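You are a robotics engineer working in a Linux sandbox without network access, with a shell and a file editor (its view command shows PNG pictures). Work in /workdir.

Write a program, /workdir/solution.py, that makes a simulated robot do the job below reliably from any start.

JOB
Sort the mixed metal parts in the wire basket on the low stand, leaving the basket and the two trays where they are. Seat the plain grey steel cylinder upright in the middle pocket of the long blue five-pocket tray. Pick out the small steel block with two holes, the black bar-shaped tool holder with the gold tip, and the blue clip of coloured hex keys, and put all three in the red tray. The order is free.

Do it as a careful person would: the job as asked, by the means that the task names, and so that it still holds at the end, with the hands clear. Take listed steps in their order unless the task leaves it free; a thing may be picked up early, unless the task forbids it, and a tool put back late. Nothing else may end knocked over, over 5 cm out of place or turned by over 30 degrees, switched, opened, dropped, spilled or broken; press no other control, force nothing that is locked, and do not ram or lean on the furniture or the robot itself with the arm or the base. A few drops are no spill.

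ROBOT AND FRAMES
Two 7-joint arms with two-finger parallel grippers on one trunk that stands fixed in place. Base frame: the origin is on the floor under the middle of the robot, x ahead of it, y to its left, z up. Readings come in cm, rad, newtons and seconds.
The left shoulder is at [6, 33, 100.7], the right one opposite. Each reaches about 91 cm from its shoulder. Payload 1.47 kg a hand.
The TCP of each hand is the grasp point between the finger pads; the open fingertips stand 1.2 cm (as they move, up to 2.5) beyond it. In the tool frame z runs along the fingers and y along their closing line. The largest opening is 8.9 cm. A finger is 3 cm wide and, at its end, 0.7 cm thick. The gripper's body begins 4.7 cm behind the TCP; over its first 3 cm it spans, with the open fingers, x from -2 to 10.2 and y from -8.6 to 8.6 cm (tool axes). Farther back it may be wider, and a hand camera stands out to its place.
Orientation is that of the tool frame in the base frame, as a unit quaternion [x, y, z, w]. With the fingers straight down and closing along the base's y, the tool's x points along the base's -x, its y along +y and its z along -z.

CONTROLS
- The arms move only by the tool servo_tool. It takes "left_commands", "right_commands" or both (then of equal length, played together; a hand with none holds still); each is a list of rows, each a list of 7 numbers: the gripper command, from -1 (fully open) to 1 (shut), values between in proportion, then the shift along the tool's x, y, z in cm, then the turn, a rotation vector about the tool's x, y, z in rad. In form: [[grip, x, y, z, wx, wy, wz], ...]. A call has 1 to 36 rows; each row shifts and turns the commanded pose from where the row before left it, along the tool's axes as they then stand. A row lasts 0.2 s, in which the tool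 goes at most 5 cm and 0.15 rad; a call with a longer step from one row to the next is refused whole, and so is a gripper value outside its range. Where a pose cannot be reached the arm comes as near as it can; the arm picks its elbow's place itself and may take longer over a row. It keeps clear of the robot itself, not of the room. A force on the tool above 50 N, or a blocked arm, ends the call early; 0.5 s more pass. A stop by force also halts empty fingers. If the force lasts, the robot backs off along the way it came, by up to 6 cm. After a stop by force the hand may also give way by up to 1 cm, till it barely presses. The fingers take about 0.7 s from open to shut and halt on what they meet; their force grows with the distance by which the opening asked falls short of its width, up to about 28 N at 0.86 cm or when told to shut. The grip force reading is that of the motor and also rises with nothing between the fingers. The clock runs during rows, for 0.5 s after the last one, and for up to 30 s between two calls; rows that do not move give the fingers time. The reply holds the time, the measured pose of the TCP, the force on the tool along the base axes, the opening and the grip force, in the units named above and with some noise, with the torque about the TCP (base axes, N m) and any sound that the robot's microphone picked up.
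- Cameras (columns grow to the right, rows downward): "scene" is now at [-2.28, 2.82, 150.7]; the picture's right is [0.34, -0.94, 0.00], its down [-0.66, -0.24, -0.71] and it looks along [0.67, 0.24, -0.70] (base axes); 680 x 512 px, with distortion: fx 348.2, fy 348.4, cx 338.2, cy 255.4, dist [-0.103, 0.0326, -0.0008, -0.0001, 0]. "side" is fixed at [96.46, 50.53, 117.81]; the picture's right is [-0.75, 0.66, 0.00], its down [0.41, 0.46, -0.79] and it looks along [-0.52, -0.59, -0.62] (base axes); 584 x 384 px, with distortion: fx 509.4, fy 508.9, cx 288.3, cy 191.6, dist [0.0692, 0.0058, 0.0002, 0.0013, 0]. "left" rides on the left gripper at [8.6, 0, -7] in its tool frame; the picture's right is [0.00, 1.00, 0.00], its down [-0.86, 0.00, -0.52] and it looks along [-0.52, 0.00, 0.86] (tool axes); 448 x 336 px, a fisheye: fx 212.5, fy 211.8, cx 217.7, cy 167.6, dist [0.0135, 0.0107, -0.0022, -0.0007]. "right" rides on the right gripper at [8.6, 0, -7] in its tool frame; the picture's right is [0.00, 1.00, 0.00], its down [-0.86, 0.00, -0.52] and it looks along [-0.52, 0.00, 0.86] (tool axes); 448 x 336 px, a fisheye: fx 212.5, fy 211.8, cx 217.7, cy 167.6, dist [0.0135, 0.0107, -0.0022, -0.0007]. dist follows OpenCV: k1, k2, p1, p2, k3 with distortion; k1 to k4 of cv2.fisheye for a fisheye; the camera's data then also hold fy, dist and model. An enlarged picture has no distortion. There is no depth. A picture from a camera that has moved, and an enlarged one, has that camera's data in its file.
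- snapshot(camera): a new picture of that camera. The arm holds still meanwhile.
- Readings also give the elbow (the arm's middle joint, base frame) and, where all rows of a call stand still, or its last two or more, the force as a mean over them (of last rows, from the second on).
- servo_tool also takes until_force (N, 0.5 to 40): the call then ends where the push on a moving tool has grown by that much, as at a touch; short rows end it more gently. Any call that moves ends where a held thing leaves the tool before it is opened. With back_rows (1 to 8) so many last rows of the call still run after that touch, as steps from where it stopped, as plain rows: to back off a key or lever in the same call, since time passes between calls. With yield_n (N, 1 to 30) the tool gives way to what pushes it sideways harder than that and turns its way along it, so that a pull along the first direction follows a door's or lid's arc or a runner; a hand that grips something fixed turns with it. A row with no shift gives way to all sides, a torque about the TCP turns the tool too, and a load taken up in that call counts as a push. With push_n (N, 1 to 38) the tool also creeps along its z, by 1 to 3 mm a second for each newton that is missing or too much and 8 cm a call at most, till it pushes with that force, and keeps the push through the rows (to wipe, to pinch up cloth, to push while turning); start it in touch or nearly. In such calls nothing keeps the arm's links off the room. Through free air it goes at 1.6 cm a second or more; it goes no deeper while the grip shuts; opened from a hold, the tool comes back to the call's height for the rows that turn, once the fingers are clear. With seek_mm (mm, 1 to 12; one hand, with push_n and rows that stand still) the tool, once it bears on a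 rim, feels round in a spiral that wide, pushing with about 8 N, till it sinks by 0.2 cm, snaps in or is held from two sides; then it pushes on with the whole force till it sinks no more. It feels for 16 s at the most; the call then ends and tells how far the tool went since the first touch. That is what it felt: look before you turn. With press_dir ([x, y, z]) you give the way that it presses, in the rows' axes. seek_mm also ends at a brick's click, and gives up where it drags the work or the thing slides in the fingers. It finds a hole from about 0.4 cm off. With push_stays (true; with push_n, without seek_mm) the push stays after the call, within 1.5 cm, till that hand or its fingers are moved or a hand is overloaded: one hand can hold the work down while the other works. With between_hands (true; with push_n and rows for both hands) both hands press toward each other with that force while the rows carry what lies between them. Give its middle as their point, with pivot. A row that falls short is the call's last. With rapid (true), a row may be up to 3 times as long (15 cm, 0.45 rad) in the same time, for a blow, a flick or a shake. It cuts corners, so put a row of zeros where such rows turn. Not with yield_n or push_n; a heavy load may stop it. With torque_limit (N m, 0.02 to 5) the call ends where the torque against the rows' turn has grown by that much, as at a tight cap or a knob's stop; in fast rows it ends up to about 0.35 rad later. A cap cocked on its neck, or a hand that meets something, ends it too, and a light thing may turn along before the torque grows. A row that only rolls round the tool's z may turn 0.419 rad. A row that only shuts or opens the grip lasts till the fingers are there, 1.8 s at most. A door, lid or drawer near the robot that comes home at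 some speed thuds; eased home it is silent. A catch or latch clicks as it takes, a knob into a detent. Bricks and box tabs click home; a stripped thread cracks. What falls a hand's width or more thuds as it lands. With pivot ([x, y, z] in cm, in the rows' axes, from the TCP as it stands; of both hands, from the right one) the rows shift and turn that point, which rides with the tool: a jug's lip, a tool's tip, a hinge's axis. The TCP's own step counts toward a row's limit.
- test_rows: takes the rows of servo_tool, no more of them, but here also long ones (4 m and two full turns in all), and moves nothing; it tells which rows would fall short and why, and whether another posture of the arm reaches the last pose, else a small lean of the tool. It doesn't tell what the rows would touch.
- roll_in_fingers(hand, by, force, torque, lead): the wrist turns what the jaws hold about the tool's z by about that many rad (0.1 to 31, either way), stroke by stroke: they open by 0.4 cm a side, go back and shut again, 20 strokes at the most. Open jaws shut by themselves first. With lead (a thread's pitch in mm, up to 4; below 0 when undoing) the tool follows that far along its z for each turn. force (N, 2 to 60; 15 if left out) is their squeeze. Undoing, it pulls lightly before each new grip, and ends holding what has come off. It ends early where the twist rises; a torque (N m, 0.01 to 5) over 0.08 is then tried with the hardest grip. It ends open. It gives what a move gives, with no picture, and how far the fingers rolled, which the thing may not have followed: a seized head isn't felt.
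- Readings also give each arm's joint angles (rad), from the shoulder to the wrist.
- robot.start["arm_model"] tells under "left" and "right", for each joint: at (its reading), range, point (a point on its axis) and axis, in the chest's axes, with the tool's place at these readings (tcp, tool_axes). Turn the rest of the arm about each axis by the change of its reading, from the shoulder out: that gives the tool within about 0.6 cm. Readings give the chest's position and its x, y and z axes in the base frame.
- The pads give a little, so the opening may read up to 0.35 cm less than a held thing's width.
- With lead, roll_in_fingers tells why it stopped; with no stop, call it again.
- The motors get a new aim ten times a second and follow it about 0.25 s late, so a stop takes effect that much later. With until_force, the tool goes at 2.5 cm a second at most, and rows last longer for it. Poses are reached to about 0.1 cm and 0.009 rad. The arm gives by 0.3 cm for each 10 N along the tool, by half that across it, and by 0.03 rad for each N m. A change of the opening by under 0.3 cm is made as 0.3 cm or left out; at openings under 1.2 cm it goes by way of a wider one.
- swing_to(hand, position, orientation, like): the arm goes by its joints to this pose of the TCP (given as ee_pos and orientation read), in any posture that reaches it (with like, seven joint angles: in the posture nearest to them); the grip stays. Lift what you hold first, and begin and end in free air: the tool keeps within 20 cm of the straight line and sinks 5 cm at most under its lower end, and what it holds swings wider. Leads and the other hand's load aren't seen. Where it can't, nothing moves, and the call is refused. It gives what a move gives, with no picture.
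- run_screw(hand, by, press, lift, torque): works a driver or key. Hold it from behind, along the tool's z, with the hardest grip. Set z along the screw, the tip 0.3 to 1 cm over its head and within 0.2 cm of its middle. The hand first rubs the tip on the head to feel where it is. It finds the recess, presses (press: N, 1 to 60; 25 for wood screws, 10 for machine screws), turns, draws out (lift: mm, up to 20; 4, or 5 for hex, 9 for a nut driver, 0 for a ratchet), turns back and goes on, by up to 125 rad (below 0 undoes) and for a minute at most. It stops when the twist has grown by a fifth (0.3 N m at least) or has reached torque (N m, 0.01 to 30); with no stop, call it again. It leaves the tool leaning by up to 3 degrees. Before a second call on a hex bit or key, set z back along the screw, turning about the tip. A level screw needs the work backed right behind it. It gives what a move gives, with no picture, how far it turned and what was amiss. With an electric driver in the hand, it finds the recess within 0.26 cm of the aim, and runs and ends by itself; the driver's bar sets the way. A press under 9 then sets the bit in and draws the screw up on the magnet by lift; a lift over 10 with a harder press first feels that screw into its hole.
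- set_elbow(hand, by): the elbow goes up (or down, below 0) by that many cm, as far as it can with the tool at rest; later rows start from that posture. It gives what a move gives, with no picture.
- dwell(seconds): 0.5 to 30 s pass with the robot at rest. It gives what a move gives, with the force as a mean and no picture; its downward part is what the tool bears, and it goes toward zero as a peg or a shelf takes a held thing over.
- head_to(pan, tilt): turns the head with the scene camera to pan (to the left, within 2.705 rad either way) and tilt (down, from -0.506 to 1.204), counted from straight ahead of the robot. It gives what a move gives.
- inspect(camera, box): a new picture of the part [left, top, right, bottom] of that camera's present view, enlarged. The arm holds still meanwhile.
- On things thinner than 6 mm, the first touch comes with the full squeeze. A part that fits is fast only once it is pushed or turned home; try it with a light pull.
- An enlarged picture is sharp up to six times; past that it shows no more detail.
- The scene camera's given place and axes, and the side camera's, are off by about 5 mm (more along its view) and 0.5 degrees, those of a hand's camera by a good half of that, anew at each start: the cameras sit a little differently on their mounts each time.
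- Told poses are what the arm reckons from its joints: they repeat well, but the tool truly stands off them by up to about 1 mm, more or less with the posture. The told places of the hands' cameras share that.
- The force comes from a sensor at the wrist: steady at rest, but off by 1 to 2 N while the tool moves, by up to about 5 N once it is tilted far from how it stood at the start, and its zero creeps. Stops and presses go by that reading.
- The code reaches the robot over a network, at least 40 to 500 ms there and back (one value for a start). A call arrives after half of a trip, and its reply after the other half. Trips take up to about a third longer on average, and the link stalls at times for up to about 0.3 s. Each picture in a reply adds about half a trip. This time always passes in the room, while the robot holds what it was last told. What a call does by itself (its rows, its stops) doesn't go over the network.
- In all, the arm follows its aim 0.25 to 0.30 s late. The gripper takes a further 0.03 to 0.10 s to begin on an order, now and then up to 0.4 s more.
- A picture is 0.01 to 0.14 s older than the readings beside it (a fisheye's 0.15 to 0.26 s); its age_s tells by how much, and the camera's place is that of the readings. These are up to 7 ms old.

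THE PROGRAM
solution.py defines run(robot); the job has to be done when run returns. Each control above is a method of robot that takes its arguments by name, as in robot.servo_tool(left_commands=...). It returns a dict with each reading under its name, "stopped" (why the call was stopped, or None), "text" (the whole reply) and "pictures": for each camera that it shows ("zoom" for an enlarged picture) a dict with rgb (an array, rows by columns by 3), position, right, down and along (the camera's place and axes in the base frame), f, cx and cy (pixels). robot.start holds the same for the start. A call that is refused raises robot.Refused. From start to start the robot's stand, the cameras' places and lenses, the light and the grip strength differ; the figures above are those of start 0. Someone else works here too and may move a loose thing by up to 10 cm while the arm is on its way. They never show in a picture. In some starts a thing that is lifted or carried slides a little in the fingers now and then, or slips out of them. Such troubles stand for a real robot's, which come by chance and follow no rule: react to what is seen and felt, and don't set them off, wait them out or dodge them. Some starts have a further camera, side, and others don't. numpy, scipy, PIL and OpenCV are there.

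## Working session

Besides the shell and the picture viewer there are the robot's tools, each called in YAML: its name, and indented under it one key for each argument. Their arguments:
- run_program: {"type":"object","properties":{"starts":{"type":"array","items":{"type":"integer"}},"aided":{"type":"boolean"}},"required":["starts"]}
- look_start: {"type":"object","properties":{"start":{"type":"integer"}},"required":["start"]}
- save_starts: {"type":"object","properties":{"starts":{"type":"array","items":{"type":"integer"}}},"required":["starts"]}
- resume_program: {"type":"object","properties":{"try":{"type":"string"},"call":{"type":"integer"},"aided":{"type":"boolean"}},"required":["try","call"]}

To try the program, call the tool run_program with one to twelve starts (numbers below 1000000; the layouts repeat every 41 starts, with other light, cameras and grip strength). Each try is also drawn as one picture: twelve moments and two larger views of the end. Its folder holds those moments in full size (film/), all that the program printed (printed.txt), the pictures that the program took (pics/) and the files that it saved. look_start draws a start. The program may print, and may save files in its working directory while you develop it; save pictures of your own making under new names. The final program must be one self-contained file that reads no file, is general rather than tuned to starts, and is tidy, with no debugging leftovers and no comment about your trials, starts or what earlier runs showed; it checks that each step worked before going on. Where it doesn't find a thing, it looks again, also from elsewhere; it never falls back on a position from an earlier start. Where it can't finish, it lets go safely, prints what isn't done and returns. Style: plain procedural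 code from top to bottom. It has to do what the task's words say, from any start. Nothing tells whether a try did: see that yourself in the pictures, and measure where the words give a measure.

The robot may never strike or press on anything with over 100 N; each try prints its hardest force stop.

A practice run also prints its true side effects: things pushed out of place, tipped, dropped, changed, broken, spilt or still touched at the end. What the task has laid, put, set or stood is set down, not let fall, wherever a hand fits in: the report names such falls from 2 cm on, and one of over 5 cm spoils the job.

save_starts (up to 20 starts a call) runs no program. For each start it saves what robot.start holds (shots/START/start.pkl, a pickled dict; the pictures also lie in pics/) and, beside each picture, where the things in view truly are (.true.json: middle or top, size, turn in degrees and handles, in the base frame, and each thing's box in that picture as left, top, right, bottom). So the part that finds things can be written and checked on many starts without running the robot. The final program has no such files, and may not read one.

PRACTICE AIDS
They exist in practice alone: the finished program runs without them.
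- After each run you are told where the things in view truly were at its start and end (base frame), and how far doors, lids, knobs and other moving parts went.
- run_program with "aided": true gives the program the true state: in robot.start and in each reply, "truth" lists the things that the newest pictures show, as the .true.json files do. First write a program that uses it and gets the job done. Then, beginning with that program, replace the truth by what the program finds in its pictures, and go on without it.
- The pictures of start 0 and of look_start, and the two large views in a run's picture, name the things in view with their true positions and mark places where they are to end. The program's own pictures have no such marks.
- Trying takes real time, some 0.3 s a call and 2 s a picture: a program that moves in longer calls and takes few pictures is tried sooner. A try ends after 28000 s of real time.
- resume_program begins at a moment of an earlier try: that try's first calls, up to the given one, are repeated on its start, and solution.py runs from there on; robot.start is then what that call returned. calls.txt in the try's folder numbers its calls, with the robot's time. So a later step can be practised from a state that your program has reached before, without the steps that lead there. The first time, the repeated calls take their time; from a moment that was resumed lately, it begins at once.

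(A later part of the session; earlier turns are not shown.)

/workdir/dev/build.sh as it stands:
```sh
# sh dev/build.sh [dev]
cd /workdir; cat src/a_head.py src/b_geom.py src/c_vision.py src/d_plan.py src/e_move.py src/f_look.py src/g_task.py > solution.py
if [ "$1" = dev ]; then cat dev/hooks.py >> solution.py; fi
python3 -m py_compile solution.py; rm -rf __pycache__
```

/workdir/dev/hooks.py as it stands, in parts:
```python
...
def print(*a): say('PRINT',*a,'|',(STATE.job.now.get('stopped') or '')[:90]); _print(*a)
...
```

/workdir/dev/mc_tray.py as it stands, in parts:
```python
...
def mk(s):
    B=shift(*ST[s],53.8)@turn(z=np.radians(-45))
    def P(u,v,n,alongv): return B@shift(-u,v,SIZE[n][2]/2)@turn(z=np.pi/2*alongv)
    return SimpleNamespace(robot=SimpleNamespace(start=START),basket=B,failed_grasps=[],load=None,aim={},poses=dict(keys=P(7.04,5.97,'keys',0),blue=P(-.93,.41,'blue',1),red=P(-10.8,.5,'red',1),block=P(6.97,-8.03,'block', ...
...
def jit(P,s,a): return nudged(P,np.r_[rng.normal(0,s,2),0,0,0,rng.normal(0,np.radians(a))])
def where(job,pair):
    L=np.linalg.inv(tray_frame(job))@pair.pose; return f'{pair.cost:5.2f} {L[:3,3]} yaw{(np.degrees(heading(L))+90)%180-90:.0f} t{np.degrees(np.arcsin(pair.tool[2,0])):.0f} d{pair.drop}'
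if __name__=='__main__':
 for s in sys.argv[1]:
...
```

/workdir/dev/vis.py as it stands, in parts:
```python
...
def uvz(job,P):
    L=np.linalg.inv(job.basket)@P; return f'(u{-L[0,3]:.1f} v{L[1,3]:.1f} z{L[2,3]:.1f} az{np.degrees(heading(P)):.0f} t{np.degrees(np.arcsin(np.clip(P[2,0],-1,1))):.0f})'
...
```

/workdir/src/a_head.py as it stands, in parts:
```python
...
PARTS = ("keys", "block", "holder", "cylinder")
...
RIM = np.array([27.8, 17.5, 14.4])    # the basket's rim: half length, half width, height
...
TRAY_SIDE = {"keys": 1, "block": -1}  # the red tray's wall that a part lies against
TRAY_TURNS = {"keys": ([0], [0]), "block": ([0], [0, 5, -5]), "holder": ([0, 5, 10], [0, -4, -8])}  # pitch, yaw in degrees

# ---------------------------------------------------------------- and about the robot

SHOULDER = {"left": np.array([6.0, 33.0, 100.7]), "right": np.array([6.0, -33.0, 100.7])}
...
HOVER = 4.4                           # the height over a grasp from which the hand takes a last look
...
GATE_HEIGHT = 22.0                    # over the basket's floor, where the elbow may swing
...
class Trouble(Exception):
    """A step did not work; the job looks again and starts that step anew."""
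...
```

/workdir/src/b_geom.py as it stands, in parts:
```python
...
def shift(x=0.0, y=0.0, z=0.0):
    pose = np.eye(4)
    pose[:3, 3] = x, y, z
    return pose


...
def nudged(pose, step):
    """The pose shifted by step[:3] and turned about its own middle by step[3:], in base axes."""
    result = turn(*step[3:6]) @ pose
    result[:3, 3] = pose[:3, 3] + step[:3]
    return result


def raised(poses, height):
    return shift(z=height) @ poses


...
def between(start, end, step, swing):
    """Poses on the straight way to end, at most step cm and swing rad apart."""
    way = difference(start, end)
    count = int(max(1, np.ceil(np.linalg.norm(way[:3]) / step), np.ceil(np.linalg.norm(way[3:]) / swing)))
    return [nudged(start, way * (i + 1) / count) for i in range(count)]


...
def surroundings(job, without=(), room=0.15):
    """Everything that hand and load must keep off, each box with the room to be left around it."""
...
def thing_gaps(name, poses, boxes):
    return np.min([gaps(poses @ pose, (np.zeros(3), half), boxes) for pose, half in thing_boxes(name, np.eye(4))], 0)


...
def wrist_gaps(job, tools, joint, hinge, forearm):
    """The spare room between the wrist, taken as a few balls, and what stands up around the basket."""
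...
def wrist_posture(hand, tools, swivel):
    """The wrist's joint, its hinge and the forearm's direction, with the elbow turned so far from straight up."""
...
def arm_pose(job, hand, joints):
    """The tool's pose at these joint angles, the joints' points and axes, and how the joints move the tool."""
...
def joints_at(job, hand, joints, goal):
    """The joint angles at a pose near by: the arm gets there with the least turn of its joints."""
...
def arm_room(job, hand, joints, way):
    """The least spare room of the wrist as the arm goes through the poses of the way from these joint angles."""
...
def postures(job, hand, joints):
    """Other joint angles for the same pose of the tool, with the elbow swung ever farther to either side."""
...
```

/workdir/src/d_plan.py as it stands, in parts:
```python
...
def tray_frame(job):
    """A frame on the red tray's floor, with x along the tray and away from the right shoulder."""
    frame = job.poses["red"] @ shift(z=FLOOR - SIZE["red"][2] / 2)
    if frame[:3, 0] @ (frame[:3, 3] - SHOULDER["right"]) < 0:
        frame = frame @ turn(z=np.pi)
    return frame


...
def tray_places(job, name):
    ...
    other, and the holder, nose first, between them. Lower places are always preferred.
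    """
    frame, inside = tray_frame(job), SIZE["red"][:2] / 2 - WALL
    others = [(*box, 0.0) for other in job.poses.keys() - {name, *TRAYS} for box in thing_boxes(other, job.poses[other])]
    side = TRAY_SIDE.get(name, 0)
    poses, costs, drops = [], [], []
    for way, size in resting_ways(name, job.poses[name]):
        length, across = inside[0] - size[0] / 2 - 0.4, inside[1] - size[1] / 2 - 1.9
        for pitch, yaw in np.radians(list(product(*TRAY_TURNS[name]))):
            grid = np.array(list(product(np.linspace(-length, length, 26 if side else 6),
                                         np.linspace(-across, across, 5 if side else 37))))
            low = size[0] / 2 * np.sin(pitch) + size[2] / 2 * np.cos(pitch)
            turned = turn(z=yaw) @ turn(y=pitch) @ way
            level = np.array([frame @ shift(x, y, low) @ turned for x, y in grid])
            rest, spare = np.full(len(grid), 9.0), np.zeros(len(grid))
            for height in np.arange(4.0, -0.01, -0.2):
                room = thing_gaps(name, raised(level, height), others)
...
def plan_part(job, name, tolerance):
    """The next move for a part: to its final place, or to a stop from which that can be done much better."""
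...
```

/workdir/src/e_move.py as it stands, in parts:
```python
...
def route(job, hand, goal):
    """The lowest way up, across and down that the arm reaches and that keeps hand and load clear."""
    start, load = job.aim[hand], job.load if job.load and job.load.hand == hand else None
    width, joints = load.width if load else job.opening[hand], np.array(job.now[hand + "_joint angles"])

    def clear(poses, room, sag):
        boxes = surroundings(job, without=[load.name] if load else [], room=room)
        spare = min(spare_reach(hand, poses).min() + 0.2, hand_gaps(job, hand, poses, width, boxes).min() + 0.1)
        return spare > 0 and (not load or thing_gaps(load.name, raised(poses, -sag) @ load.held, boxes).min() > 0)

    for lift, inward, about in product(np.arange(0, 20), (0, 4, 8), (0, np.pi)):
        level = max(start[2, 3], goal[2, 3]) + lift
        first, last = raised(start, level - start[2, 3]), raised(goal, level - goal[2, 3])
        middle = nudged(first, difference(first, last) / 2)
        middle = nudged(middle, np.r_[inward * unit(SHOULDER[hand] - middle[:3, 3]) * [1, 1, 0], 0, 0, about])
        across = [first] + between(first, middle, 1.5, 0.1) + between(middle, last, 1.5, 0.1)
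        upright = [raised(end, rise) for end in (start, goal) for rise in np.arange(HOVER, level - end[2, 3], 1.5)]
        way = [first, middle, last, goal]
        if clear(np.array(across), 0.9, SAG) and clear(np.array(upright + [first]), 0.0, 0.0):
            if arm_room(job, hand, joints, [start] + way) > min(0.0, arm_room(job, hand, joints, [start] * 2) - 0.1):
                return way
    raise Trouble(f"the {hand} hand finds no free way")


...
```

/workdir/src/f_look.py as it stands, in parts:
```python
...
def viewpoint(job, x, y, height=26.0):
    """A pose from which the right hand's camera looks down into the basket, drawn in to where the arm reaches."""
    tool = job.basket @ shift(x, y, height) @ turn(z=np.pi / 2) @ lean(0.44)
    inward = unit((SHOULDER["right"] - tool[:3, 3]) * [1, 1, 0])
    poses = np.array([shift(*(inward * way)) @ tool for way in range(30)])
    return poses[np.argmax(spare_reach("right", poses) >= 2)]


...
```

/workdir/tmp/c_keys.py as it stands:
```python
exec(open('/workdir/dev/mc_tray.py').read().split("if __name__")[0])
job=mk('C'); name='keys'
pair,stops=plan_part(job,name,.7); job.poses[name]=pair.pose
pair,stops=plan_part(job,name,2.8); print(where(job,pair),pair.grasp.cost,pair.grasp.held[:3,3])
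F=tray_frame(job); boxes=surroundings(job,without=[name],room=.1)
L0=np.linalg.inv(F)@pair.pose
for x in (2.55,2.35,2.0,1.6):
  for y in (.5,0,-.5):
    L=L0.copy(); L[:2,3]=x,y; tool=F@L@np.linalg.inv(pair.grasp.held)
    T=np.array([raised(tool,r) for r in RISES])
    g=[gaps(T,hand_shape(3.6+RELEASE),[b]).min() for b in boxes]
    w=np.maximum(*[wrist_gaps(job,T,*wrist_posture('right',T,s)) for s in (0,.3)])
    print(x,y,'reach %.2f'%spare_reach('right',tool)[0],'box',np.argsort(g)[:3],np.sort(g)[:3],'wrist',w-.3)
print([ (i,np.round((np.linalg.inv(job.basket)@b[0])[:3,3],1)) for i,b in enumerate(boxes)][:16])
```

```bash
cd /workdir && cat >> tmp/c_keys.py <<'EOF'
def post(job,hand,work):
    q=np.array([0.162, -0.316, -0.154, 2.499, -0.059, 0.956, 0.049])*([1]*7 if hand=='left' else [-1,1,-1,1,-1,1,-1])
    gate = raised(work[0], job.basket[2, 3] + GATE_HEIGHT - work[0][2, 3])
    for T in between(arm_pose(job,hand,q)[0],gate,2,.1): q=joints_at(job,hand,q,T)
    o=[q]+postures(job,hand,q); r=np.array([arm_room(job,hand,x,[gate]+work) for x in o]); k=np.argsort([x[2] for x in o])
    print('      rooms now %.2f:%.1f |'%(q[2],r[0]),' '.join('%.2f:%.1f'%(o[i][2],r[i]) for i in k))
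g=pair.grasp
post(job,'right',[raised(g.tool,HOVER),g.tool,raised(g.tool,HOVER),raised(pair.tool,HOVER),pair.tool])
T=pair.tool[None]
print([ (s,wrist_gaps(job,T,*wrist_posture('right',T,s))[0].round(2)) for s in (-.3,0,.3,.5,.7,.9)])
EOF
export OMP_NUM_THREADS=1; python3 tmp/c_keys.py | tail -2
```

```text
      rooms now 0.28:-1.1 | -0.79:0.5 -0.61:0.5 -0.43:0.5 -0.26:0.5 -0.11:0.5 0.00:0.5 0.09:0.5 0.16:0.5 0.22:-0.1 0.28:-1.1 0.35:-1.9 0.44:-2.5 0.56:-3.0 0.71:-3.4 0.87:-3.7
[(-0.3, np.float64(0.51)), (0, np.float64(0.51)), (0.3, np.float64(0.51)), (0.5, np.float64(0.51)), (0.7, np.float64(0.51)), (0.9, np.float64(0.51))]
```

```bash
cd /workdir && python3 - <<'EOF'
p='src/a_head.py'; s=open(p).read()
old=s[s.index('TRAY_TURNS = '):s.index('\n# ---------------------------------------------------------------- and about the robot')]
s=s.replace(old,'''TRAY_PITCH = {"keys": [0], "block": [0], "holder": [0, 5, 10]}  # in degrees, as a part goes into that tray
TRAY_YAW = {"keys": [0, 4, -4], "block": [0, 5, -5], "holder": [0, -4, -8]}
''')
open(p,'w').write(s)
p='src/d_plan.py'; s=open(p).read()
s=s.replace("product(*TRAY_TURNS[name])","product(TRAY_PITCH[name], TRAY_YAW[name])")
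open(p,'w').write(s)
EOF
export OMP_NUM_THREADS=1; (python3 dev/mc_tray.py C keys 24 > tmp/o1.txt &  python3 dev/mc_tray.py ABD keys 5 > tmp/o2.txt; wait); cat tmp/o1.txt tmp/o2.txt
```

```text
C keys relay  0.93 [ 2.55 -0.    1.4 ] yaw-4 t35 d0.0 -> -0.78 [2.55 0.5  1.4 ] yaw0 t35 d0.0 6s
C keys relay  1.04 [2.55 0.   1.4 ] yaw-4 t35 d0.0 -> -0.26 [2.55 0.   1.4 ] yaw-4 t35 d0.0 6s
C keys relay  1.13 [ 2.55 -0.    1.4 ] yaw-4 t35 d0.0 -> -0.52 [2.55 0.5  1.4 ] yaw0 t35 d0.0 6s
C keys relay  0.97 [ 2.55 -0.    1.4 ] yaw-4 t35 d0.0 -> -0.92 [2.55 0.5  1.4 ] yaw0 t35 d0.0 6s
C keys relay  1.19 [2.55 0.   1.4 ] yaw-4 t35 d0.0 -> -0.61 [2.55 0.5  1.4 ] yaw0 t35 d0.0 6s
C keys relay  0.96 [ 2.55 -0.    1.4 ] yaw-4 t35 d0.0 -> -0.70 [2.55 0.5  1.4 ] yaw0 t35 d0.0 6s
C keys relay  1.20 [2.55 0.   1.4 ] yaw-4 t35 d0.0 -> -0.57 [2.55 0.   1.4 ] yaw-4 t35 d0.0 6s
C keys relay  1.10 [2.55 0.   1.4 ] yaw-4 t35 d0.0 -> -0.54 [2.55 0.   1.4 ] yaw-4 t35 d0.0 6s
C keys relay  1.40 [2.55 0.5  1.4 ] yaw0 t35 d0.0 -> -0.75 [2.55 0.5  1.4 ] yaw0 t35 d0.0 6s
C keys relay  1.16 [2.55 0.   1.4 ] yaw-4 t35 d0.0 -> -0.30 [2.55 0.   1.4 ] yaw-4 t35 d0.0 6s
C keys relay  1.43 [2.55 0.5  1.4 ] yaw0 t35 d0.0 -> -0.79 [2.55 0.5  1.4 ] yaw0 t35 d0.0 6s
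C keys relay  1.62 [2.55 0.   1.4 ] yaw-4 t35 d0.0 -> -0.61 [2.55 0.5  1.4 ] yaw0 t35 d0.0 6s
C keys relay  0.87 [2.55 0.   1.4 ] yaw-4 t35 d0.0 -> -1.09 [2.55 0.5  1.4 ] yaw0 t35 d0.0 6s
C keys relay  0.93 [ 2.55 -0.    1.4 ] yaw-4 t35 d0.0 -> -0.76 [2.55 0.5  1.4 ] yaw0 t35 d0.0 6s
C keys relay  1.11 [2.55 0.   1.4 ] yaw-4 t35 d0.0 -> -0.04 [2.55 0.25 1.4 ] yaw-4 t35 d0.0 6s
C keys relay  0.88 [2.55 0.   1.4 ] yaw-4 t35 d0.0 -> -0.91 [2.55 0.5  1.4 ] yaw0 t35 d0.0 6s
C keys relay  1.04 [2.55 0.   1.4 ] yaw-4 t35 d0.0 -> -0.32 [ 2.55 -0.    1.4 ] yaw-4 t35 d0.0 6s
C keys relay  1.02 [2.55 0.   1.4 ] yaw-4 t35 d0.0 -> -0.65 [2.55 0.5  1.4 ] yaw0 t35 d0.0 6s
C keys relay  1.57 [2.55 0.   1.4 ] yaw-4 t35 d0.0 -> -0.55 [2.55 0.5  1.4 ] yaw0 t35 d0.0 6s
C keys relay  1.20 [2.55 0.   1.4 ] yaw-4 t35 d0.0 -> -0.35 [ 2.55 -0.    1.4 ] yaw-4 t35 d0.0 6s
C keys relay  0.96 [2.55 0.   1.4 ] yaw-4 t35 d0.0 -> -0.72 [2.55 0.5  1.4 ] yaw0 t35 d0.0 6s
C keys relay  1.13 [2.55 0.   1.4 ] yaw-4 t35 d0.0 -> -0.56 [2.55 0.   1.4 ] yaw-4 t35 d0.0 5s
C keys relay  1.04 [ 2.55 -0.    1.4 ] yaw-4 t35 d0.0 -> -0.87 [2.55 0.5  1.4 ] yaw0 t35 d0.0 6s
C keys relay  0.82 [2.55 0.   1.4 ] yaw-4 t35 d0.0 -> -0.76 [2.55 0.   1.4 ] yaw-4 t35 d0.0 6s
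A keys relay -0.72 [2.55 0.25 1.4 ] yaw0 t27 d0.0 -> -1.20 [2.55 0.5  1.4 ] yaw0 t27 d0.0 8s
A keys relay -0.71 [2.55 0.25 1.4 ] yaw0 t27 d0.0 -> -1.19 [2.55 0.5  1.4 ] yaw0 t27 d0.0 7s
A keys relay -0.69 [2.55 0.25 1.4 ] yaw0 t27 d0.0 -> -1.20 [2.55 0.5  1.4 ] yaw0 t27 d0.0 7s
A keys relay -0.67 [2.55 0.25 1.4 ] yaw0 t27 d0.0 -> -1.20 [2.55 0.5  1.4 ] yaw0 t27 d0.0 7s
A keys relay -0.64 [2.55 0.25 1.4 ] yaw0 t27 d0.0 -> -1.20 [2.55 0.5  1.4 ] yaw0 t27 d0.0 7s
B keys relay -0.14 [2.55 0.25 1.4 ] yaw0 t35 d0.0 -> -1.20 [2.55 0.5  1.4 ] yaw0 t35 d0.0 7s
B keys relay -0.08 [2.55 0.25 1.4 ] yaw-0 t35 d0.0 -> -1.20 [2.55 0.5  1.4 ] yaw-0 t35 d0.0 6s
B keys relay -0.16 [2.55 0.25 1.4 ] yaw0 t35 d0.0 -> -1.20 [2.55 0.5  1.4 ] yaw0 t35 d0.0 7s
B keys relay -0.12 [2.55 0.25 1.4 ] yaw0 t35 d0.0 -> -1.19 [2.55 0.5  1.4 ] yaw0 t35 d0.0 7s
B keys relay -0.11 [2.55 0.25 1.4 ] yaw0 t35 d0.0 -> -1.20 [2.55 0.5  1.4 ] yaw0 t35 d0.0 7s
D keys relay -0.45 [2.55 0.25 1.4 ] yaw0 t35 d0.0 -> -1.20 [2.55 0.5  1.4 ] yaw0 t35 d0.0 7s
D keys relay -0.49 [2.55 0.25 1.4 ] yaw0 t35 d0.0 -> -1.20 [2.55 0.5  1.4 ] yaw0 t35 d0.0 7s
D keys relay -0.55 [2.55 0.25 1.4 ] yaw0 t35 d0.0 -> -1.20 [2.55 0.5  1.4 ] yaw0 t35 d0.0 7s
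D keys relay -0.53 [2.55 0.25 1.4 ] yaw0 t35 d0.0 -> -1.20 [2.55 0.5  1.4 ] yaw0 t35 d0.0 7s
D keys relay -0.53 [2.55 0.25 1.4 ] yaw0 t35 d0.0 -> -1.19 [2.55 0.5  1.4 ] yaw0 t35 d0.0 7s
```

```bash
cd /workdir && cat > dev/fuzz.py <<'EOF'
exec(open('/workdir/dev/mc_tray.py').read().split("if __name__")[0])
seed0,count=int(sys.argv[1]),int(sys.argv[2])
Q=np.array([0.162, -0.316, -0.154, 2.499, -0.059, 0.956, 0.049])
def check_arm(job,hand,work,opening,load=None):
    """mimic approach + travel offline"""
    q=Q*([1]*7 if hand=='left' else [-1,1,-1,1,-1,1,-1])
    def go(q,way):
        for a,b in zip([job.aim[hand]]+way,way):
            for T in between(a,b,2,.1): q=joints_at(job,hand,q,T)
        job.aim[hand]=way[-1]; job.now={hand+'_joint angles':q}; return q
    job.aim[hand]=arm_pose(job,hand,q)[0]; job.now={hand+'_joint angles':q}; job.opening={hand:opening}; job.load=None
    if hand=='right': q=go(q,[viewpoint(job,-9,-12)])
    gate=raised(work[0],job.basket[2,3]+GATE_HEIGHT-work[0][2,3])
    q=go(q,route(job,hand,gate))
    o=[q]+postures(job,hand,q); r=np.array([arm_room(job,hand,x,[gate]+work) for x in o])
    best=np.argmax(np.minimum(r,2.0)-[0.6*abs(x[2])+0.3*(x is not q) for x in o])
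    if r[best]<0: raise Trouble('wrist %.2f'%r[best])
    q=o[best]; job.now={hand+'_joint angles':q}
    q=go(q,route(job,hand,work[0]))
    if load:
        q=go(q,[work[1],raised(work[1],3)]); job.load=load
        try: route(job,hand,work[3])
        finally: job.load=None
def do_part(job,name):
    line=''
    job.stops=Counter(); job.failed_grasps=[]
    for t in range(8):
        try: pair,stops=plan_part(job,name,.7*(job.stops[name]+1)**2)
        except Trouble as e: return line+' NOWAY',False
        g=pair.grasp
        try: check_arm(job,pair.hand,[raised(g.tool,HOVER),g.tool,raised(g.tool,HOVER),raised(pair.tool,HOVER),pair.tool],g.opening+g.play,SimpleNamespace(name=name,hand=pair.hand,held=g.held,width=g.width))
        except Trouble as e: line+=f' [{e}]'; job.failed_grasps.append(g.tool); continue
        job.poses[name]=jit(raised(pair.pose,-pair.drop),.1,.5)
        if stops is None: return line+f' {pair.hand[0]}final '+where(job,pair),True
        job.stops[name]+=1; line+=f' {pair.hand[0]}relay{g.cost:.1f}'
    return line+' GAVEUP',False
for seed in range(seed0,seed0+count):
    rng=np.random.default_rng(seed); s='ABCD'[seed%4]; name=PARTS[(seed//4)%4]; job=mk(s)
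    for n in PARTS[:PARTS.index(name)]:
        if rng.random()<.5 and n!='holder' or name=='holder' and n!='holder': job.poses[n]=tray_frame(job)@{'keys':shift(2.6,2.4,1.4),'block':shift(-4.85,-2.9,.9)}[n]
    while True:
        a,r=rng.uniform(0,2*np.pi),rng.uniform(3,10); P=nudged(job.poses[name],np.r_[r*np.cos(a),r*np.sin(a),0,0,0,rng.choice([0,rng.uniform(-.6,.6)])])
        if thing_gaps(name,P[None],surroundings(job,without=[name],room=.3)[1:]).min()>0 and np.all(np.abs((np.linalg.inv(job.basket)@P)[:2,3])<RIM[:2]): break
    job.poses[name]=P; t0=time.time(); head=f'{seed} {s} {name} '+uvz(job,P)
    line,ok=do_part(job,name)
    print('ok ' if ok else 'BAD',head,line,'%.0fs'%(time.time()-t0),flush=True)
EOF
export OMP_NUM_THREADS=1; timeout 100 python3 dev/fuzz.py 0 4; sh dev/build.sh dev; (nohup python3 dev/fuzz.py 4 124 > tmp/fuzz1.txt 2>&1 &) 
```

```text
BAD 0 A keys (u7.6 v14.0 z1.4 az-45 t0)  NOWAY 4s
ok  1 B keys (u8.0 v1.2 z1.4 az-22 t0)  [wrist -0.84] lrelay0.2 rfinal -0.11 [2.55 0.25 1.4 ] yaw0 t35 d0.0 8s
ok  2 C keys (u8.3 v-2.0 z1.4 az-45 t0)  lrelay0.3 rfinal  1.11 [2.55 0.   1.4 ] yaw-4 t35 d0.0 6s
BAD 3 D keys (u8.8 v13.9 z1.4 az-45 t0)  NOWAY 4s
```

run_program:
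  starts: [19,20,21,22,23,24]
  aided: true

```text
start 19: the program ran to its end; ended at 704 s after 266 calls; force stops 0; side effects: none; picture: runs/019_start19/film.png
truly, at the start (base frame, cm): steel blank middle [64.1, 17.2, 56.8], turned 135.0 degrees; blue tray third pocket top [71.5, -0.8, 54.2], turned -135.0 degrees; spare chuck jaw middle [59.9, -1.2, 54.7], turned 135.0 degrees; reject tray middle [78.5, -7.8, 55.8], turned -135.0 degrees; turning tool holder middle [58.6, 10.2, 55.0], turned 135.0 degrees; hex key set middle [69.8, 8.7, 55.2], turned 135.0 degrees; bright parts basket middle [70.5, -0.5, 64.1], turned 135.0 degrees; pocket tray middle [71.5, -0.8, 54.6], turned -135.0 degrees; stand mat middle [68.3, 6.4, 52.7], its own corners [[106.3, 1.7, 53.1], [66.1, 41.2, 48.4], [33.3, 7.9, 47.6], [72.6, -31.3, 53.1]], 96% lying open
truly, at the end (base frame, cm): steel blank middle [71.3, -0.8, 57.2], turned 134.0 degrees; blue tray third pocket top [71.4, -0.8, 54.2], turned -135.0 degrees; spare chuck jaw middle [76.9, -13.2, 55.1], turned 135.0 degrees; reject tray middle [78.4, -7.6, 55.8], turned -135.0 degrees; turning tool holder middle [77.5, -9.2, 55.4], turned 131.0 degrees; hex key set middle [78.7, -4.0, 55.6], turned 45.0 degrees
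Trouble: the hex key clip has slipped from the fingers
Trouble: the hex key clip has slipped from the fingers
Trouble: the steel block has slipped from the fingers
All four parts are in their places.

start 20: the program ran to its end; ended at 490 s after 205 calls; force stops 0; side effects: none; picture: runs/019_start20/film.png
truly, at the start (base frame, cm): steel blank middle [60.6, 20.7, 56.8], turned 135.0 degrees; blue tray third pocket top [67.9, 2.7, 54.2], turned -135.0 degrees; spare chuck jaw middle [56.4, 2.3, 54.7], turned 135.0 degrees; reject tray middle [75.0, -4.2, 55.8], turned -135.0 degrees; turning tool holder middle [55.0, 13.7, 55.0], turned 135.0 degrees; hex key set middle [66.2, 12.3, 55.2], turned 135.0 degrees; stand mat middle [64.7, 9.9, 52.7], its own corners [[102.7, 5.3, 53.1], [62.6, 44.7, 48.4], [29.8, 11.5, 47.6], [69.1, -27.8, 53.1]], 96% lying open; bright parts basket middle [67.0, 3.1, 64.1], turned 135.0 degrees; pocket tray middle [67.9, 2.7, 54.6], turned -135.0 degrees
truly, at the end (base frame, cm): steel blank middle [67.9, 2.8, 57.2], turned 134.0 degrees; blue tray third pocket top [67.9, 2.8, 54.2], turned -135.0 degrees; spare chuck jaw middle [73.4, -9.6, 55.1], turned 134.0 degrees; reject tray middle [74.9, -4.2, 55.8], turned -136.0 degrees; turning tool holder middle [73.9, -5.9, 55.4], turned 135.0 degrees; hex key set middle [75.3, -0.4, 55.6], turned -136.0 degrees
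All four parts are in their places.

start 21: the program ran to its end; ended at 684 s after 287 calls; force stops 0; side effects: none; picture: runs/019_start21/film.png
truly, at the start (base frame, cm): steel blank middle [67.7, 13.7, 56.8], turned 135.0 degrees; blue tray third pocket top [75.0, -4.3, 54.2], turned -135.0 degrees; spare chuck jaw middle [63.4, -4.7, 54.7], turned 135.0 degrees; reject tray middle [82.0, -11.3, 55.8], turned -135.0 degrees; turning tool holder middle [62.1, 6.7, 55.0], turned 135.0 degrees; hex key set middle [73.3, 5.2, 55.2], turned 135.0 degrees; bright parts basket middle [74.0, -4.0, 64.1], turned 135.0 degrees; pocket tray middle [75.0, -4.3, 54.6], turned -135.0 degrees; stand mat middle [71.8, 2.9, 52.7], its own corners [[109.8, -1.8, 53.1], [69.7, 37.7, 48.4], [36.8, 4.4, 47.6], [76.1, -34.9, 53.1]], 96% lying open
truly, at the end (base frame, cm): steel blank middle [74.9, -4.4, 57.2], turned 126.0 degrees; blue tray third pocket top [74.9, -4.3, 54.2], turned -135.0 degrees; spare chuck jaw middle [81.1, -16.3, 55.1], turned 136.0 degrees; reject tray middle [81.9, -11.4, 55.8], turned -134.0 degrees; turning tool holder middle [81.3, -12.9, 56.8], turned 136.0 degrees; hex key set middle [82.0, -7.8, 55.6], turned -134.0 degrees
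Trouble: the tool holder has slipped from the fingers
Trouble: the steel cylinder has slipped from the fingers
Trouble: the right hand was stopped on its way
All four parts are in their places.

start 22: the program ran to its end; ended at 662 s after 277 calls; force stops 0; side effects: none; picture: runs/019_start22/film.png
truly, at the start (base frame, cm): steel blank middle [67.7, 20.7, 56.8], turned 135.0 degrees; blue tray third pocket top [75.0, 2.7, 54.2], turned -135.0 degrees; spare chuck jaw middle [63.4, 2.3, 54.7], turned 135.0 degrees; reject tray middle [82.0, -4.2, 55.8], turned -135.0 degrees; turning tool holder middle [62.1, 13.7, 55.0], turned 135.0 degrees; hex key set middle [73.3, 12.3, 55.2], turned 135.0 degrees; stand mat middle [71.8, 9.9, 52.7], its own corners [[109.8, 5.3, 53.1], [69.7, 44.7, 48.4], [36.8, 11.5, 47.6], [76.1, -27.8, 53.1]], 96% lying open; bright parts basket middle [74.0, 3.1, 64.1], turned 135.0 degrees; pocket tray middle [75.0, 2.7, 54.6], turned -135.0 degrees
truly, at the end (base frame, cm): steel blank middle [75.0, 2.7, 57.2], turned 104.0 degrees; blue tray third pocket top [75.0, 2.7, 54.2], turned -135.0 degrees; spare chuck jaw middle [80.7, -9.7, 55.1], turned 135.0 degrees; reject tray middle [82.0, -4.3, 55.8], turned -135.0 degrees; turning tool holder middle [81.6, -5.3, 55.4], turned 135.0 degrees; hex key set middle [82.2, -0.7, 55.6], turned -135.0 degrees
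Trouble: the hand met something on its way down to the hex key clip
All four parts are in their places.

start 23: the program ran to its end; ended at 526 s after 235 calls; force stops 0; side effects: none; picture: runs/019_start23/film.png
truly, at the start (base frame, cm): steel blank middle [64.1, 17.2, 56.8], turned 135.0 degrees; blue tray third pocket top [71.5, -0.8, 54.2], turned -135.0 degrees; spare chuck jaw middle [59.9, -1.2, 54.7], turned 135.0 degrees; reject tray middle [78.5, -7.8, 55.8], turned -135.0 degrees; turning tool holder middle [58.6, 10.2, 55.0], turned 135.0 degrees; hex key set middle [69.8, 8.7, 55.2], turned 135.0 degrees; stand mat middle [68.3, 6.4, 52.7], its own corners [[106.3, 1.7, 53.1], [66.1, 41.2, 48.4], [33.3, 7.9, 47.6], [72.6, -31.3, 53.1]], 96% lying open; bright parts basket middle [70.5, -0.5, 64.1], turned 135.0 degrees; pocket tray middle [71.5, -0.8, 54.6], turned -135.0 degrees
truly, at the end (base frame, cm): steel blank middle [71.5, -0.7, 57.2], turned 134.0 degrees; blue tray third pocket top [71.5, -0.7, 54.2], turned -135.0 degrees; spare chuck jaw middle [77.1, -13.1, 55.1], turned 134.0 degrees; reject tray middle [78.5, -7.7, 55.8], turned -136.0 degrees; turning tool holder middle [77.6, -9.3, 55.4], turned 130.0 degrees; hex key set middle [78.8, -4.1, 55.6], turned -136.0 degrees
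All four parts are in their places.

start 24: the program ran to its end; ended at 1002 s after 430 calls; force stops 0; side effects: none; picture: runs/019_start24/film.png
truly, at the start (base frame, cm): steel blank middle [60.6, 20.7, 56.8], turned 135.0 degrees; blue tray third pocket top [67.9, 2.7, 54.2], turned -135.0 degrees; spare chuck jaw middle [56.4, 2.3, 54.7], turned 135.0 degrees; reject tray middle [75.0, -4.2, 55.8], turned -135.0 degrees; turning tool holder middle [55.0, 13.7, 55.0], turned 135.0 degrees; hex key set middle [66.2, 12.3, 55.2], turned 135.0 degrees; bright parts basket middle [67.0, 3.1, 64.1], turned 135.0 degrees; pocket tray middle [67.9, 2.7, 54.6], turned -135.0 degrees; stand mat middle [64.7, 9.9, 52.7], its own corners [[102.7, 5.3, 53.1], [62.6, 44.7, 48.4], [29.8, 11.5, 47.6], [69.1, -27.8, 53.1]], 96% lying open
truly, at the end (base frame, cm): steel blank middle [67.8, 2.7, 57.2], turned 139.0 degrees; blue tray third pocket top [67.9, 2.7, 54.2], turned -135.0 degrees; spare chuck jaw middle [59.2, 4.6, 54.7], turned 135.0 degrees; reject tray middle [75.0, -4.3, 55.8], turned -135.0 degrees; turning tool holder middle [54.1, 12.2, 55.0], turned 135.0 degrees; hex key set middle [75.3, -0.6, 55.6], turned -135.0 degrees
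Trouble: the red tray is not where it was
Trouble: the right wrist would come too near the basket
Trouble: the right wrist would come too near the basket
Trouble: the right wrist would come too near the basket
Trouble: the right wrist would come too near the basket
Trouble: the right wrist would come too near the basket
Trouble: the right wrist would come too near the basket
Trouble: the right wrist would come too near the basket
Trouble: the right wrist would come too near the basket
Trouble: the right wrist would come too near the basket
Trouble: the right wrist would come too near the basket
Trouble: the right wrist would come too near the basket
Trouble: the right wrist would come too near the basket
Trouble: the right wrist would come too near the basket
Trouble: the right wrist would come too near the basket
Trouble: the right wrist would come too near the basket
Trouble: the right wrist would come too near the basket
Trouble: the right wrist would come too near the basket
Not in place: steel block, tool holder
```

```bash
cd /workdir; grep -vE "remeasure.*True|^ *[0-9.]+ +load|aim cost" runs/019_start24/notes.txt | cut -c1-230 | head -48
```

```text
  18.8 head basket [66.61  3.51 53.24] -44.9
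  27.4 mount left [-0.18  0.01 -0.  ]
  33.9 mount right [-0.19 -0.21  0.23]
  40.7 wide basket [67.3   2.85 53.84] -45.3
  49.0 survey #12 views 4 | blu 0.81 e0.23 | red 0.67 e0.22 | cyl 0.67 e0.21 | key 0.65 e0.29 | hol 0.72 e0.25 | blo 0.53 e0.21
  49.0      blu(u-0.7 v0.4 z0.8 az45 t0) red(u-10.7 v0.5 z2.0 az45 t0) cyl(u17.2 v7.9 z3.0 az-50 t0) key(u7.2 v6.0 z1.4 az135 t0) hol(u16.2 v-1.0 z1.0 az45 t0) blo(u7.1 v-8.0 z0.9 az45 t0)
  49.0 floor 53.84
  64.9 survey #16 views 4 | blu 0.82 e0.25 | red 0.69 e0.23 | cyl 0.67 e0.24 | key 0.64 **[ 0.32 -0.18  0.04] a-0 t0/0 | hol 0.70 e0.28 | blo 0.52 e0.24
  64.9      blu(u-0.7 v0.5 z0.8 az45 t0) red(u-10.7 v0.5 z2.0 az45 t0) cyl(u17.2 v7.9 z3.0 az-50 t-0) key(u7.1 v6.0 z1.4 az135 t0) hol(u16.2 v-1.0 z1.0 az45 t0) blo(u7.1 v-8.0 z0.9 az44 t0)
  64.9 PLAN keys left relay cost 0.32 pick (u7.0 v6.0 z3.3 az-45 t0) place (u8.4 v4.6 z3.3 az15 t-0) drop 0.0 5s
 113.5     lower -0.03
 131.7 survey #23 views 4 | blu 0.83 e0.19 | red 0.67 e0.23 | cyl 0.67 e0.27 | key 0.68 e0.31 | hol 0.72 e0.30 | blo 0.52 e0.25
 131.7      blu(u-0.8 v0.4 z0.8 az44 t0) red(u-10.7 v0.5 z2.0 az45 t0) cyl(u17.1 v7.9 z3.0 az-50 t-0) key(u8.2 v4.7 z1.4 az-166 t0) hol(u16.2 v-1.0 z1.0 az45 t0) blo(u7.1 v-8.0 z0.9 az45 t0)
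 131.7 PLAN keys right final cost -0.63 pick (u8.8 v3.8 z3.7 az14 t27) place (u-10.4 v2.0 z4.1 az45 t27) drop 0.0 3s
 177.3     lower 0.09
 189.4 survey #30 views 4 | blu 0.82 e0.17 | red 0.67 e0.22 | cyl 0.69 e0.25 | key 0.77 e0.25 | hol 0.74 e0.26 | blo 0.50 e0.22
 189.4      blu(u-0.8 v0.4 z0.8 az45 t0) red(u-10.6 v0.5 z2.0 az45 t0) cyl(u17.2 v7.9 z3.0 az-50 t-0) key[2.7 0.5 1.4]0 hol(u16.2 v-1.0 z1.0 az45 t0) blo(u7.1 v-8.0 z0.9 az45 t0)
 189.4 SLIDE keys ('right', '(u-9.1 v2.2 z3.5 az45 t23)', '6.6>3.9')
 228.9 survey #35 views 4 | blu 0.83 e0.28 | red 0.68 e0.28 | cyl 0.69 e0.27 | key 0.68 e0.27 | hol 0.74 e0.27 | blo 0.51 e0.31
 228.9      blu(u-0.7 v0.4 z0.8 az44 t-0) red(u-10.7 v0.5 z2.0 az45 t0) cyl(u17.2 v7.9 z3.0 az-51 t-0) key[2.8 2.4 1.4]0 hol(u16.2 v-1.0 z1.0 az45 t-0) blo(u7.1 v-8.0 z0.9 az45 t0)
 228.9 PLAN block right final cost -0.28 pick (u7.1 v-9.0 z3.0 az45 t8) place (u-11.7 v-5.4 z3.4 az40 t8) drop 0.0 2s
 267.9     remeasure #38 red False 0.78 **[1.58 1.25 0.04] a0 t0/0
 267.9 PRINT Trouble: the red tray is not where it was | 
 287.9     lower -0.02
 300.1 survey #43 views 4 | blu 0.83 e0.29 | red 0.67 e0.29 | cyl 0.68 e0.29 | key 0.68 e0.27 | hol 0.75 e0.28 | blo 0.54 e0.28
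 300.1      blu(u-0.8 v0.4 z0.8 az45 t0) red(u-10.7 v0.5 z2.0 az45 t0) cyl(u17.2 v7.9 z3.0 az-49 t-0) key[2.8 2.4 1.4]0 hol(u16.2 v-1.0 z1.0 az45 t0) blo(u5.3 v-4.4 z0.9 az44 t0)
 300.1 PLAN block left relay cost 1.16 pick (u5.3 v-4.2 z3.5 az-136 t8) place (u7.0 v-4.3 z3.5 az-135 t8) drop 0.0 3s
 346.3     lower 0.13
 366.1 survey #50 views 4 | blu 0.83 e0.24 | red 0.68 e0.25 | cyl 0.68 e0.22 | key 0.69 e0.24 | hol 0.73 e0.22 | blo 0.54 e0.23
 366.1      blu(u-0.7 v0.4 z0.8 az45 t0) red(u-10.7 v0.6 z2.0 az45 t0) cyl(u17.3 v7.9 z3.0 az-49 t-0) key[2.8 2.4 1.4]-0 hol(u16.3 v-1.0 z1.0 az45 t0) blo(u6.7 v-4.4 z0.9 az44 t-0)
 366.1 PLAN block right final cost -0.28 pick (u6.8 v-5.4 z3.0 az44 t8) place (u-11.6 v-5.4 z3.4 az40 t8) drop 0.0 2s
 381.3 PRINT Trouble: the right wrist would come too near the basket | 
 392.6 survey #54 views 4 | blu 0.83 e0.24 | red 0.70 e0.25 | cyl 0.67 e0.21 | key 0.69 e0.25 | hol 0.73 e0.23 | blo 0.51 e0.19
 392.6      blu(u-0.7 v0.5 z0.8 az45 t0) red(u-10.7 v0.6 z2.0 az45 t0) cyl(u17.3 v7.9 z3.0 az-50 t-0) key[2.8 2.4 1.4]0 hol(u16.2 v-1.0 z1.0 az45 t0) blo(u6.8 v-4.4 z0.9 az46 t0)
 392.6 PLAN block right final cost 0.15 pick (u6.8 v-5.4 z3.2 az46 t19) place (u-11.6 v-5.4 z3.6 az40 t19) drop 0.0 2s
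 407.3 PRINT Trouble: the right wrist would come too near the basket | 
 418.5 survey #58 views 4 | blu 0.83 e0.22 | red 0.67 e0.23 | cyl 0.67 e0.21 | key 0.68 e0.22 | hol 0.75 e0.20 | blo 0.51 e0.18
 418.5      blu(u-0.7 v0.4 z0.8 az45 t0) red(u-10.7 v0.6 z2.0 az45 t-0) cyl(u17.3 v7.9 z3.0 az-49 t-0) key[2.8 2.4 1.4]0 hol(u16.3 v-1.0 z1.0 az45 t0) blo(u6.8 v-4.4 z0.9 az46 t0)
 418.5 PLAN block right final cost 0.22 pick (u6.8 v-4.2 z3.0 az46 t8) place (u-11.7 v-4.2 z3.4 az45 t8) drop 0.0 2s
 432.8 PRINT Trouble: the right wrist would come too near the basket | 
 444.1 survey #62 views 4 | blu 0.80 e0.23 | red 0.67 e0.23 | cyl 0.68 e0.23 | key 0.66 e0.23 | hol 0.75 e0.23 | blo 0.53 e0.21
 444.1      blu(u-0.7 v0.4 z0.8 az45 t0) red(u-10.7 v0.6 z2.0 az45 t0) cyl(u17.2 v7.9 z3.0 az-50 t0) key[2.8 2.4 1.4]-0 hol(u16.2 v-1.0 z1.0 az45 t0) blo(u6.8 v-4.4 z0.9 az46 t-0)
 444.1 PLAN holder right final cost -0.05 pick (u16.2 v-4.0 z3.1 az45 t8) place (u-11.8 v-4.2 z3.5 az45 t8) drop 0.0 6s
 463.9 PRINT Trouble: the right wrist would come too near the basket | 
 475.9 survey #66 views 4 | blu 0.83 e0.24 | red 0.69 e0.25 | cyl 0.66 e0.20 | key 0.69 e0.26 | hol 0.71 e0.22 | blo 0.52 e0.22
 475.9      blu(u-0.7 v0.4 z0.8 az45 t-0) red(u-10.7 v0.6 z2.0 az45 t-0) cyl(u17.3 v7.9 z3.0 az-50 t-0) key[2.8 2.4 1.4]0 hol(u16.3 v-1.0 z1.0 az45 t0) blo(u6.8 v-4.4 z0.9 az44 t0)
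 475.9 PLAN holder right final cost 0.22 pick (u16.2 v-4.4 z3.3 az45 t23) place (u-11.7 v-4.6 z3.7 az45 t23) drop 0.0 6s
 494.8 PRINT Trouble: the right wrist would come too near the basket | 
```

```bash
cd /workdir && tail -n +36 runs/019_start21/notes.txt | cut -c1-230; echo; grep -B6 -A6 "met something" runs/019_start22/notes.txt | cut -c1-230
```

```text
 279.6     aim cost 0.11 of inf (u7.0 v-4.5 z3.3 az45 t0) drop 0.0
 287.3     lower 0.20
 300.9 survey #42 views 4 | blu 0.86 e0.20 | red 0.82 e0.16 | cyl 0.71 e0.16 | key 0.69 e0.04 | hol 0.83 e0.23 | blo 0.64 e0.16
 300.9      blu(u-1.0 v0.4 z0.8 az45 t-0) red(u-10.9 v0.4 z2.0 az45 t-0) cyl(u17.0 v8.0 z3.0 az-54 t-0) key[2.7 2.4 1.4]-0 hol(u16.1 v-1.1 z1.0 az45 t-0) blo(u7.1 v-4.6 z0.9 az44 t0)
 300.9 PLAN block right final cost -0.01 pick (u7.1 v-5.6 z3.2 az44 t19) place (u-11.8 v-5.6 z3.6 az40 t19) drop 0.0 2s
 323.8     remeasure #43 block True 0.78 e0.09
 330.6     load #44 block shift 0.06 swing 0 e0.20
 342.2     remeasure #45 red True 0.80 e0.25
 342.2     remeasure #45 keys True 0.70 e0.16
 342.2     load #45 block shift 0.50 swing 8 **[-0.25  0.02 -0.29] a-0 t8/0
 342.2     aim cost -0.77 of 1.75 (u-11.7 v-5.2 z3.5 az40 t27) drop 0.0
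 349.4     lower 0.47
 362.6 survey #49 views 4 | blu 0.87 e0.20 | red 0.82 e0.17 | cyl 0.70 e0.21 | key 0.69 e0.07 | hol 0.83 e0.25 | blo 0.77 e0.04
 362.6      blu(u-0.9 v0.4 z0.8 az45 t-0) red(u-10.9 v0.5 z2.0 az45 t-0) cyl(u17.1 v8.0 z3.0 az-54 t0) key[2.6 2.4 1.4]0 hol(u16.1 v-1.0 z1.0 az45 t0) blo[-4.1 -1.   0.9]0
 362.6 SLIDE block ('right', '(u-8.6 v-5.0 z3.6 az45 t19)', '0.0>0.0')
 383.2     remeasure #50 red True 0.82 e0.13
 383.2     remeasure #50 keys True 0.82 e0.15
 383.2     remeasure #50 block True 0.73 e0.10
 407.4 survey #54 views 4 | blu 0.85 e0.20 | red 0.82 e0.17 | cyl 0.69 e0.21 | key 0.69 e0.14 | hol 0.83 e0.26 | blo 0.65 e0.17
 407.4      blu(u-0.9 v0.4 z0.8 az45 t0) red(u-11.0 v0.4 z2.0 az46 t-0) cyl(u17.1 v8.0 z3.0 az-54 t-0) key[2.7 2.4 1.4]0 hol(u16.1 v-1.0 z1.0 az45 t0) blo[-4.1 -2.7  0.9]-0
 407.4 PLAN holder right final cost 4.89 pick (u16.1 v-4.8 z3.3 az45 t31) place (u-11.3 v-3.3 z5.9 az38 t21) drop 0.0 5s
 431.7     remeasure #55 holder True 0.84 e0.06
 436.8    STOP stopped in row 4 (right hand): the held thing left the tool; the commanded pose is now the measured one
 438.3 PRINT Trouble: the tool holder has slipped from the fingers | stopped in row 4 (right hand): the held thing left the tool; the commanded pose is now the
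 452.4 survey #59 views 4 | blu 0.85 e0.19 | red 0.82 e0.15 | cyl 0.71 e0.20 | key 0.69 e0.13 | hol 0.83 e0.25 | blo 0.65 e0.15
 452.4      blu(u-1.0 v0.4 z0.8 az45 t0) red(u-11.1 v0.4 z2.0 az46 t0) cyl(u17.0 v8.0 z3.0 az-54 t-0) key[2.7 2.4 1.4]0 hol(u16.0 v-1.2 z1.0 az46 t-0) blo[-4.1 -2.7  0.9]-0
 452.4 PLAN holder right final cost 4.98 pick (u16.0 v-4.6 z3.3 az46 t31) place (u-11.5 v-3.6 z6.1 az42 t21) drop 0.0 5s
 476.4     remeasure #60 holder True 0.86 e0.07
 483.8     load #61 holder shift 0.01 swing 0 e0.07
 498.1     remeasure #62 red True 0.78 e0.11
 498.1     remeasure #62 keys True 0.73 e0.16
 498.1     remeasure #62 block True 0.40 e0.15
 498.1     load #62 holder shift 0.13 swing 0 e0.08
 498.1     aim cost 1.36 of 6.01 (u-11.5 v-4.3 z5.3 az46 t21) drop 0.0
 505.0     lower 0.90
 519.0 survey #66 views 4 | blu 0.86 e0.21 | red 0.83 e0.11 | cyl 0.71 e0.23 | key 0.67 e0.15 | hol 0.62 **[-0.24  0.34 -0.05] a1 t11/28 | blo 0.61 e0.18
 519.0      blu(u-0.9 v0.4 z0.8 az45 t-0) red(u-10.8 v0.4 z2.0 az46 t0) cyl(u17.1 v8.0 z3.0 az-54 t-0) key[2.7 2.4 1.4]0 hol[-1.5 -0.4  2.5]1 blo[-4.  -2.8  0.9]-0
 519.0 PLAN cylinder right final cost 0.65 pick (u17.1 v8.0 z5.2 az30 t31) place (u-0.9 v0.4 z5.6 az29 t31) drop 0.0 2s
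 541.4     remeasure #67 cylinder True 0.70 e0.07
 548.8     load #68 cylinder shift 0.09 swing 0 e0.16
 548.8    STOP stopped in row 2 (right hand): the held thing left the tool; the commanded pose is now the measured one
 551.0 PRINT Trouble: the steel cylinder has slipped from the fingers | stopped in row 2 (right hand): the held thing left the tool; the commanded pose is now the
 566.5 survey #72 views 4 | blu 0.85 e0.13 | red 0.81 e0.11 | cyl 0.74 e0.20 | key 0.66 e0.06 | hol 0.62 e0.07 | blo 0.60 e0.17
 566.5      blu(u-1.0 v0.3 z0.8 az45 t-0) red(u-10.9 v0.3 z2.0 az46 t0) cyl(u17.1 v7.6 z3.0 az-55 t0) key[2.7 2.4 1.4]-0 hol[-1.6 -0.7  2.5]-0 blo[-4.  -2.9  0.9]-0
 566.5 PLAN cylinder right final cost 0.61 pick (u17.1 v7.6 z5.2 az30 t27) place (u-1.0 v0.3 z5.6 az30 t27) drop 0.0 2s
 586.9     remeasure #73 cylinder True 0.73 e0.11
 594.5     load #74 cylinder shift 0.06 swing 0 e0.21
 602.3 PRINT Trouble: the right hand was stopped on its way | stopped in row 6 (right hand): the force on the tool changed by as much as was asked; the 
 617.2 survey #78 views 4 | blu 0.82 e0.13 | red 0.83 e0.08 | cyl 0.63 e0.15 | key 0.66 e0.05 | hol 0.62 **[-0.21  0.19 -0.03] a0 t12/28 | blo 0.60 e0.14
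 617.2      blu(u-1.0 v0.3 z0.8 az45 t-0) red(u-11.0 v0.3 z2.0 az46 t-0) cyl(u5.0 v3.0 z3.0 az-51 t0) key[2.7 2.4 1.4]-0 hol[-1.5 -0.4  2.5]1 blo[-4.  -2.9  0.9]0
 617.2 PLAN cylinder right final cost 0.58 pick (u5.0 v3.0 z5.2 az45 t27) place (u-1.0 v0.3 z5.6 az46 t27) drop 0.0 2s
 637.5     remeasure #79 cylinder True 0.71 e0.06
 644.8     load #80 cylinder shift 0.02 swing 0 e0.09
 650.8     remeasure #81 blue True 0.70 e0.11
 650.8     load #81 cylinder shift 0.06 swing 0 e0.05
 650.8     aim cost 0.00 of 3.00 (u-1.1 v0.3 z5.6 az46 t27) drop 0.0
 656.2     lower -0.15
 670.2 survey #85 views 4 | blu 0.80 e0.15 | red 0.83 e0.11 | cyl 0.70 e0.19 | key 0.65 e0.09 | hol 0.62 **[-0.24  0.17 -0.03] a0 t13/28 | blo 0.61 e0.06
 670.2      blu(u-1.0 v0.3 z0.8 az45 t0) red(u-11.0 v0.3 z2.0 az46 t0) cyl(u-0.9 v0.3 z3.4 az-43 t0) key[2.7 2.4 1.4]-0 hol[-1.5 -0.4  2.5]1 blo[-4.  -2.9  0.9]0
 684.2 PRINT All four parts are in their places. | 

 114.7     aim cost 0.04 of inf (u7.0 v3.7 z3.5 az45 t8) drop 0.0
 123.1     lower -0.03
 143.2 survey #23 views 4 | blu 0.85 e0.10 | red 0.78 e0.15 | cyl 0.74 e0.14 | key 0.74 e0.14 | hol 0.81 e0.13 | blo 0.67 e0.09
 143.2      blu(u-0.9 v0.2 z0.8 az45 t-0) red(u-10.8 v0.3 z2.0 az45 t0) cyl(u17.1 v7.7 z3.0 az-47 t0) key(u7.2 v4.4 z1.4 az-135 t0) hol(u16.1 v-1.3 z1.0 az45 t0) blo(u7.0 v-8.2 z0.9 az45 t0)
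 143.2 PLAN keys right final cost 1.12 pick (u7.2 v-1.0 z3.7 az45 t35) place (u-10.4 v-2.5 z4.1 az41 t35) drop 0.0 3s
 164.6     remeasure #24 keys True 0.84 e0.09
 168.2 PRINT Trouble: the hand met something on its way down to the hex key clip | 
 180.9 survey #28 views 4 | blu 0.85 e0.12 | red 0.78 e0.17 | cyl 0.73 e0.20 | key 0.77 e0.19 | hol 0.81 e0.12 | blo 0.69 e0.08
 180.9      blu(u-0.9 v0.2 z0.8 az45 t0) red(u-10.8 v0.3 z2.0 az45 t-0) cyl(u17.1 v7.6 z3.0 az-44 t-0) key(u7.2 v4.4 z1.4 az-135 t0) hol(u16.1 v-1.3 z1.0 az45 t0) blo(u7.0 v-8.2 z0.9 az44 t0)
 180.9 PLAN keys right final cost 2.10 pick (u7.2 v-1.1 z3.7 az45 t35) place (u-10.4 v-2.6 z4.1 az41 t35) drop 0.0 3s
 204.0     remeasure #29 keys True 0.80 e0.07
 210.5     load #30 keys shift 0.00 swing 0 e0.08
 222.0     remeasure #31 red True 0.72 e0.11
```

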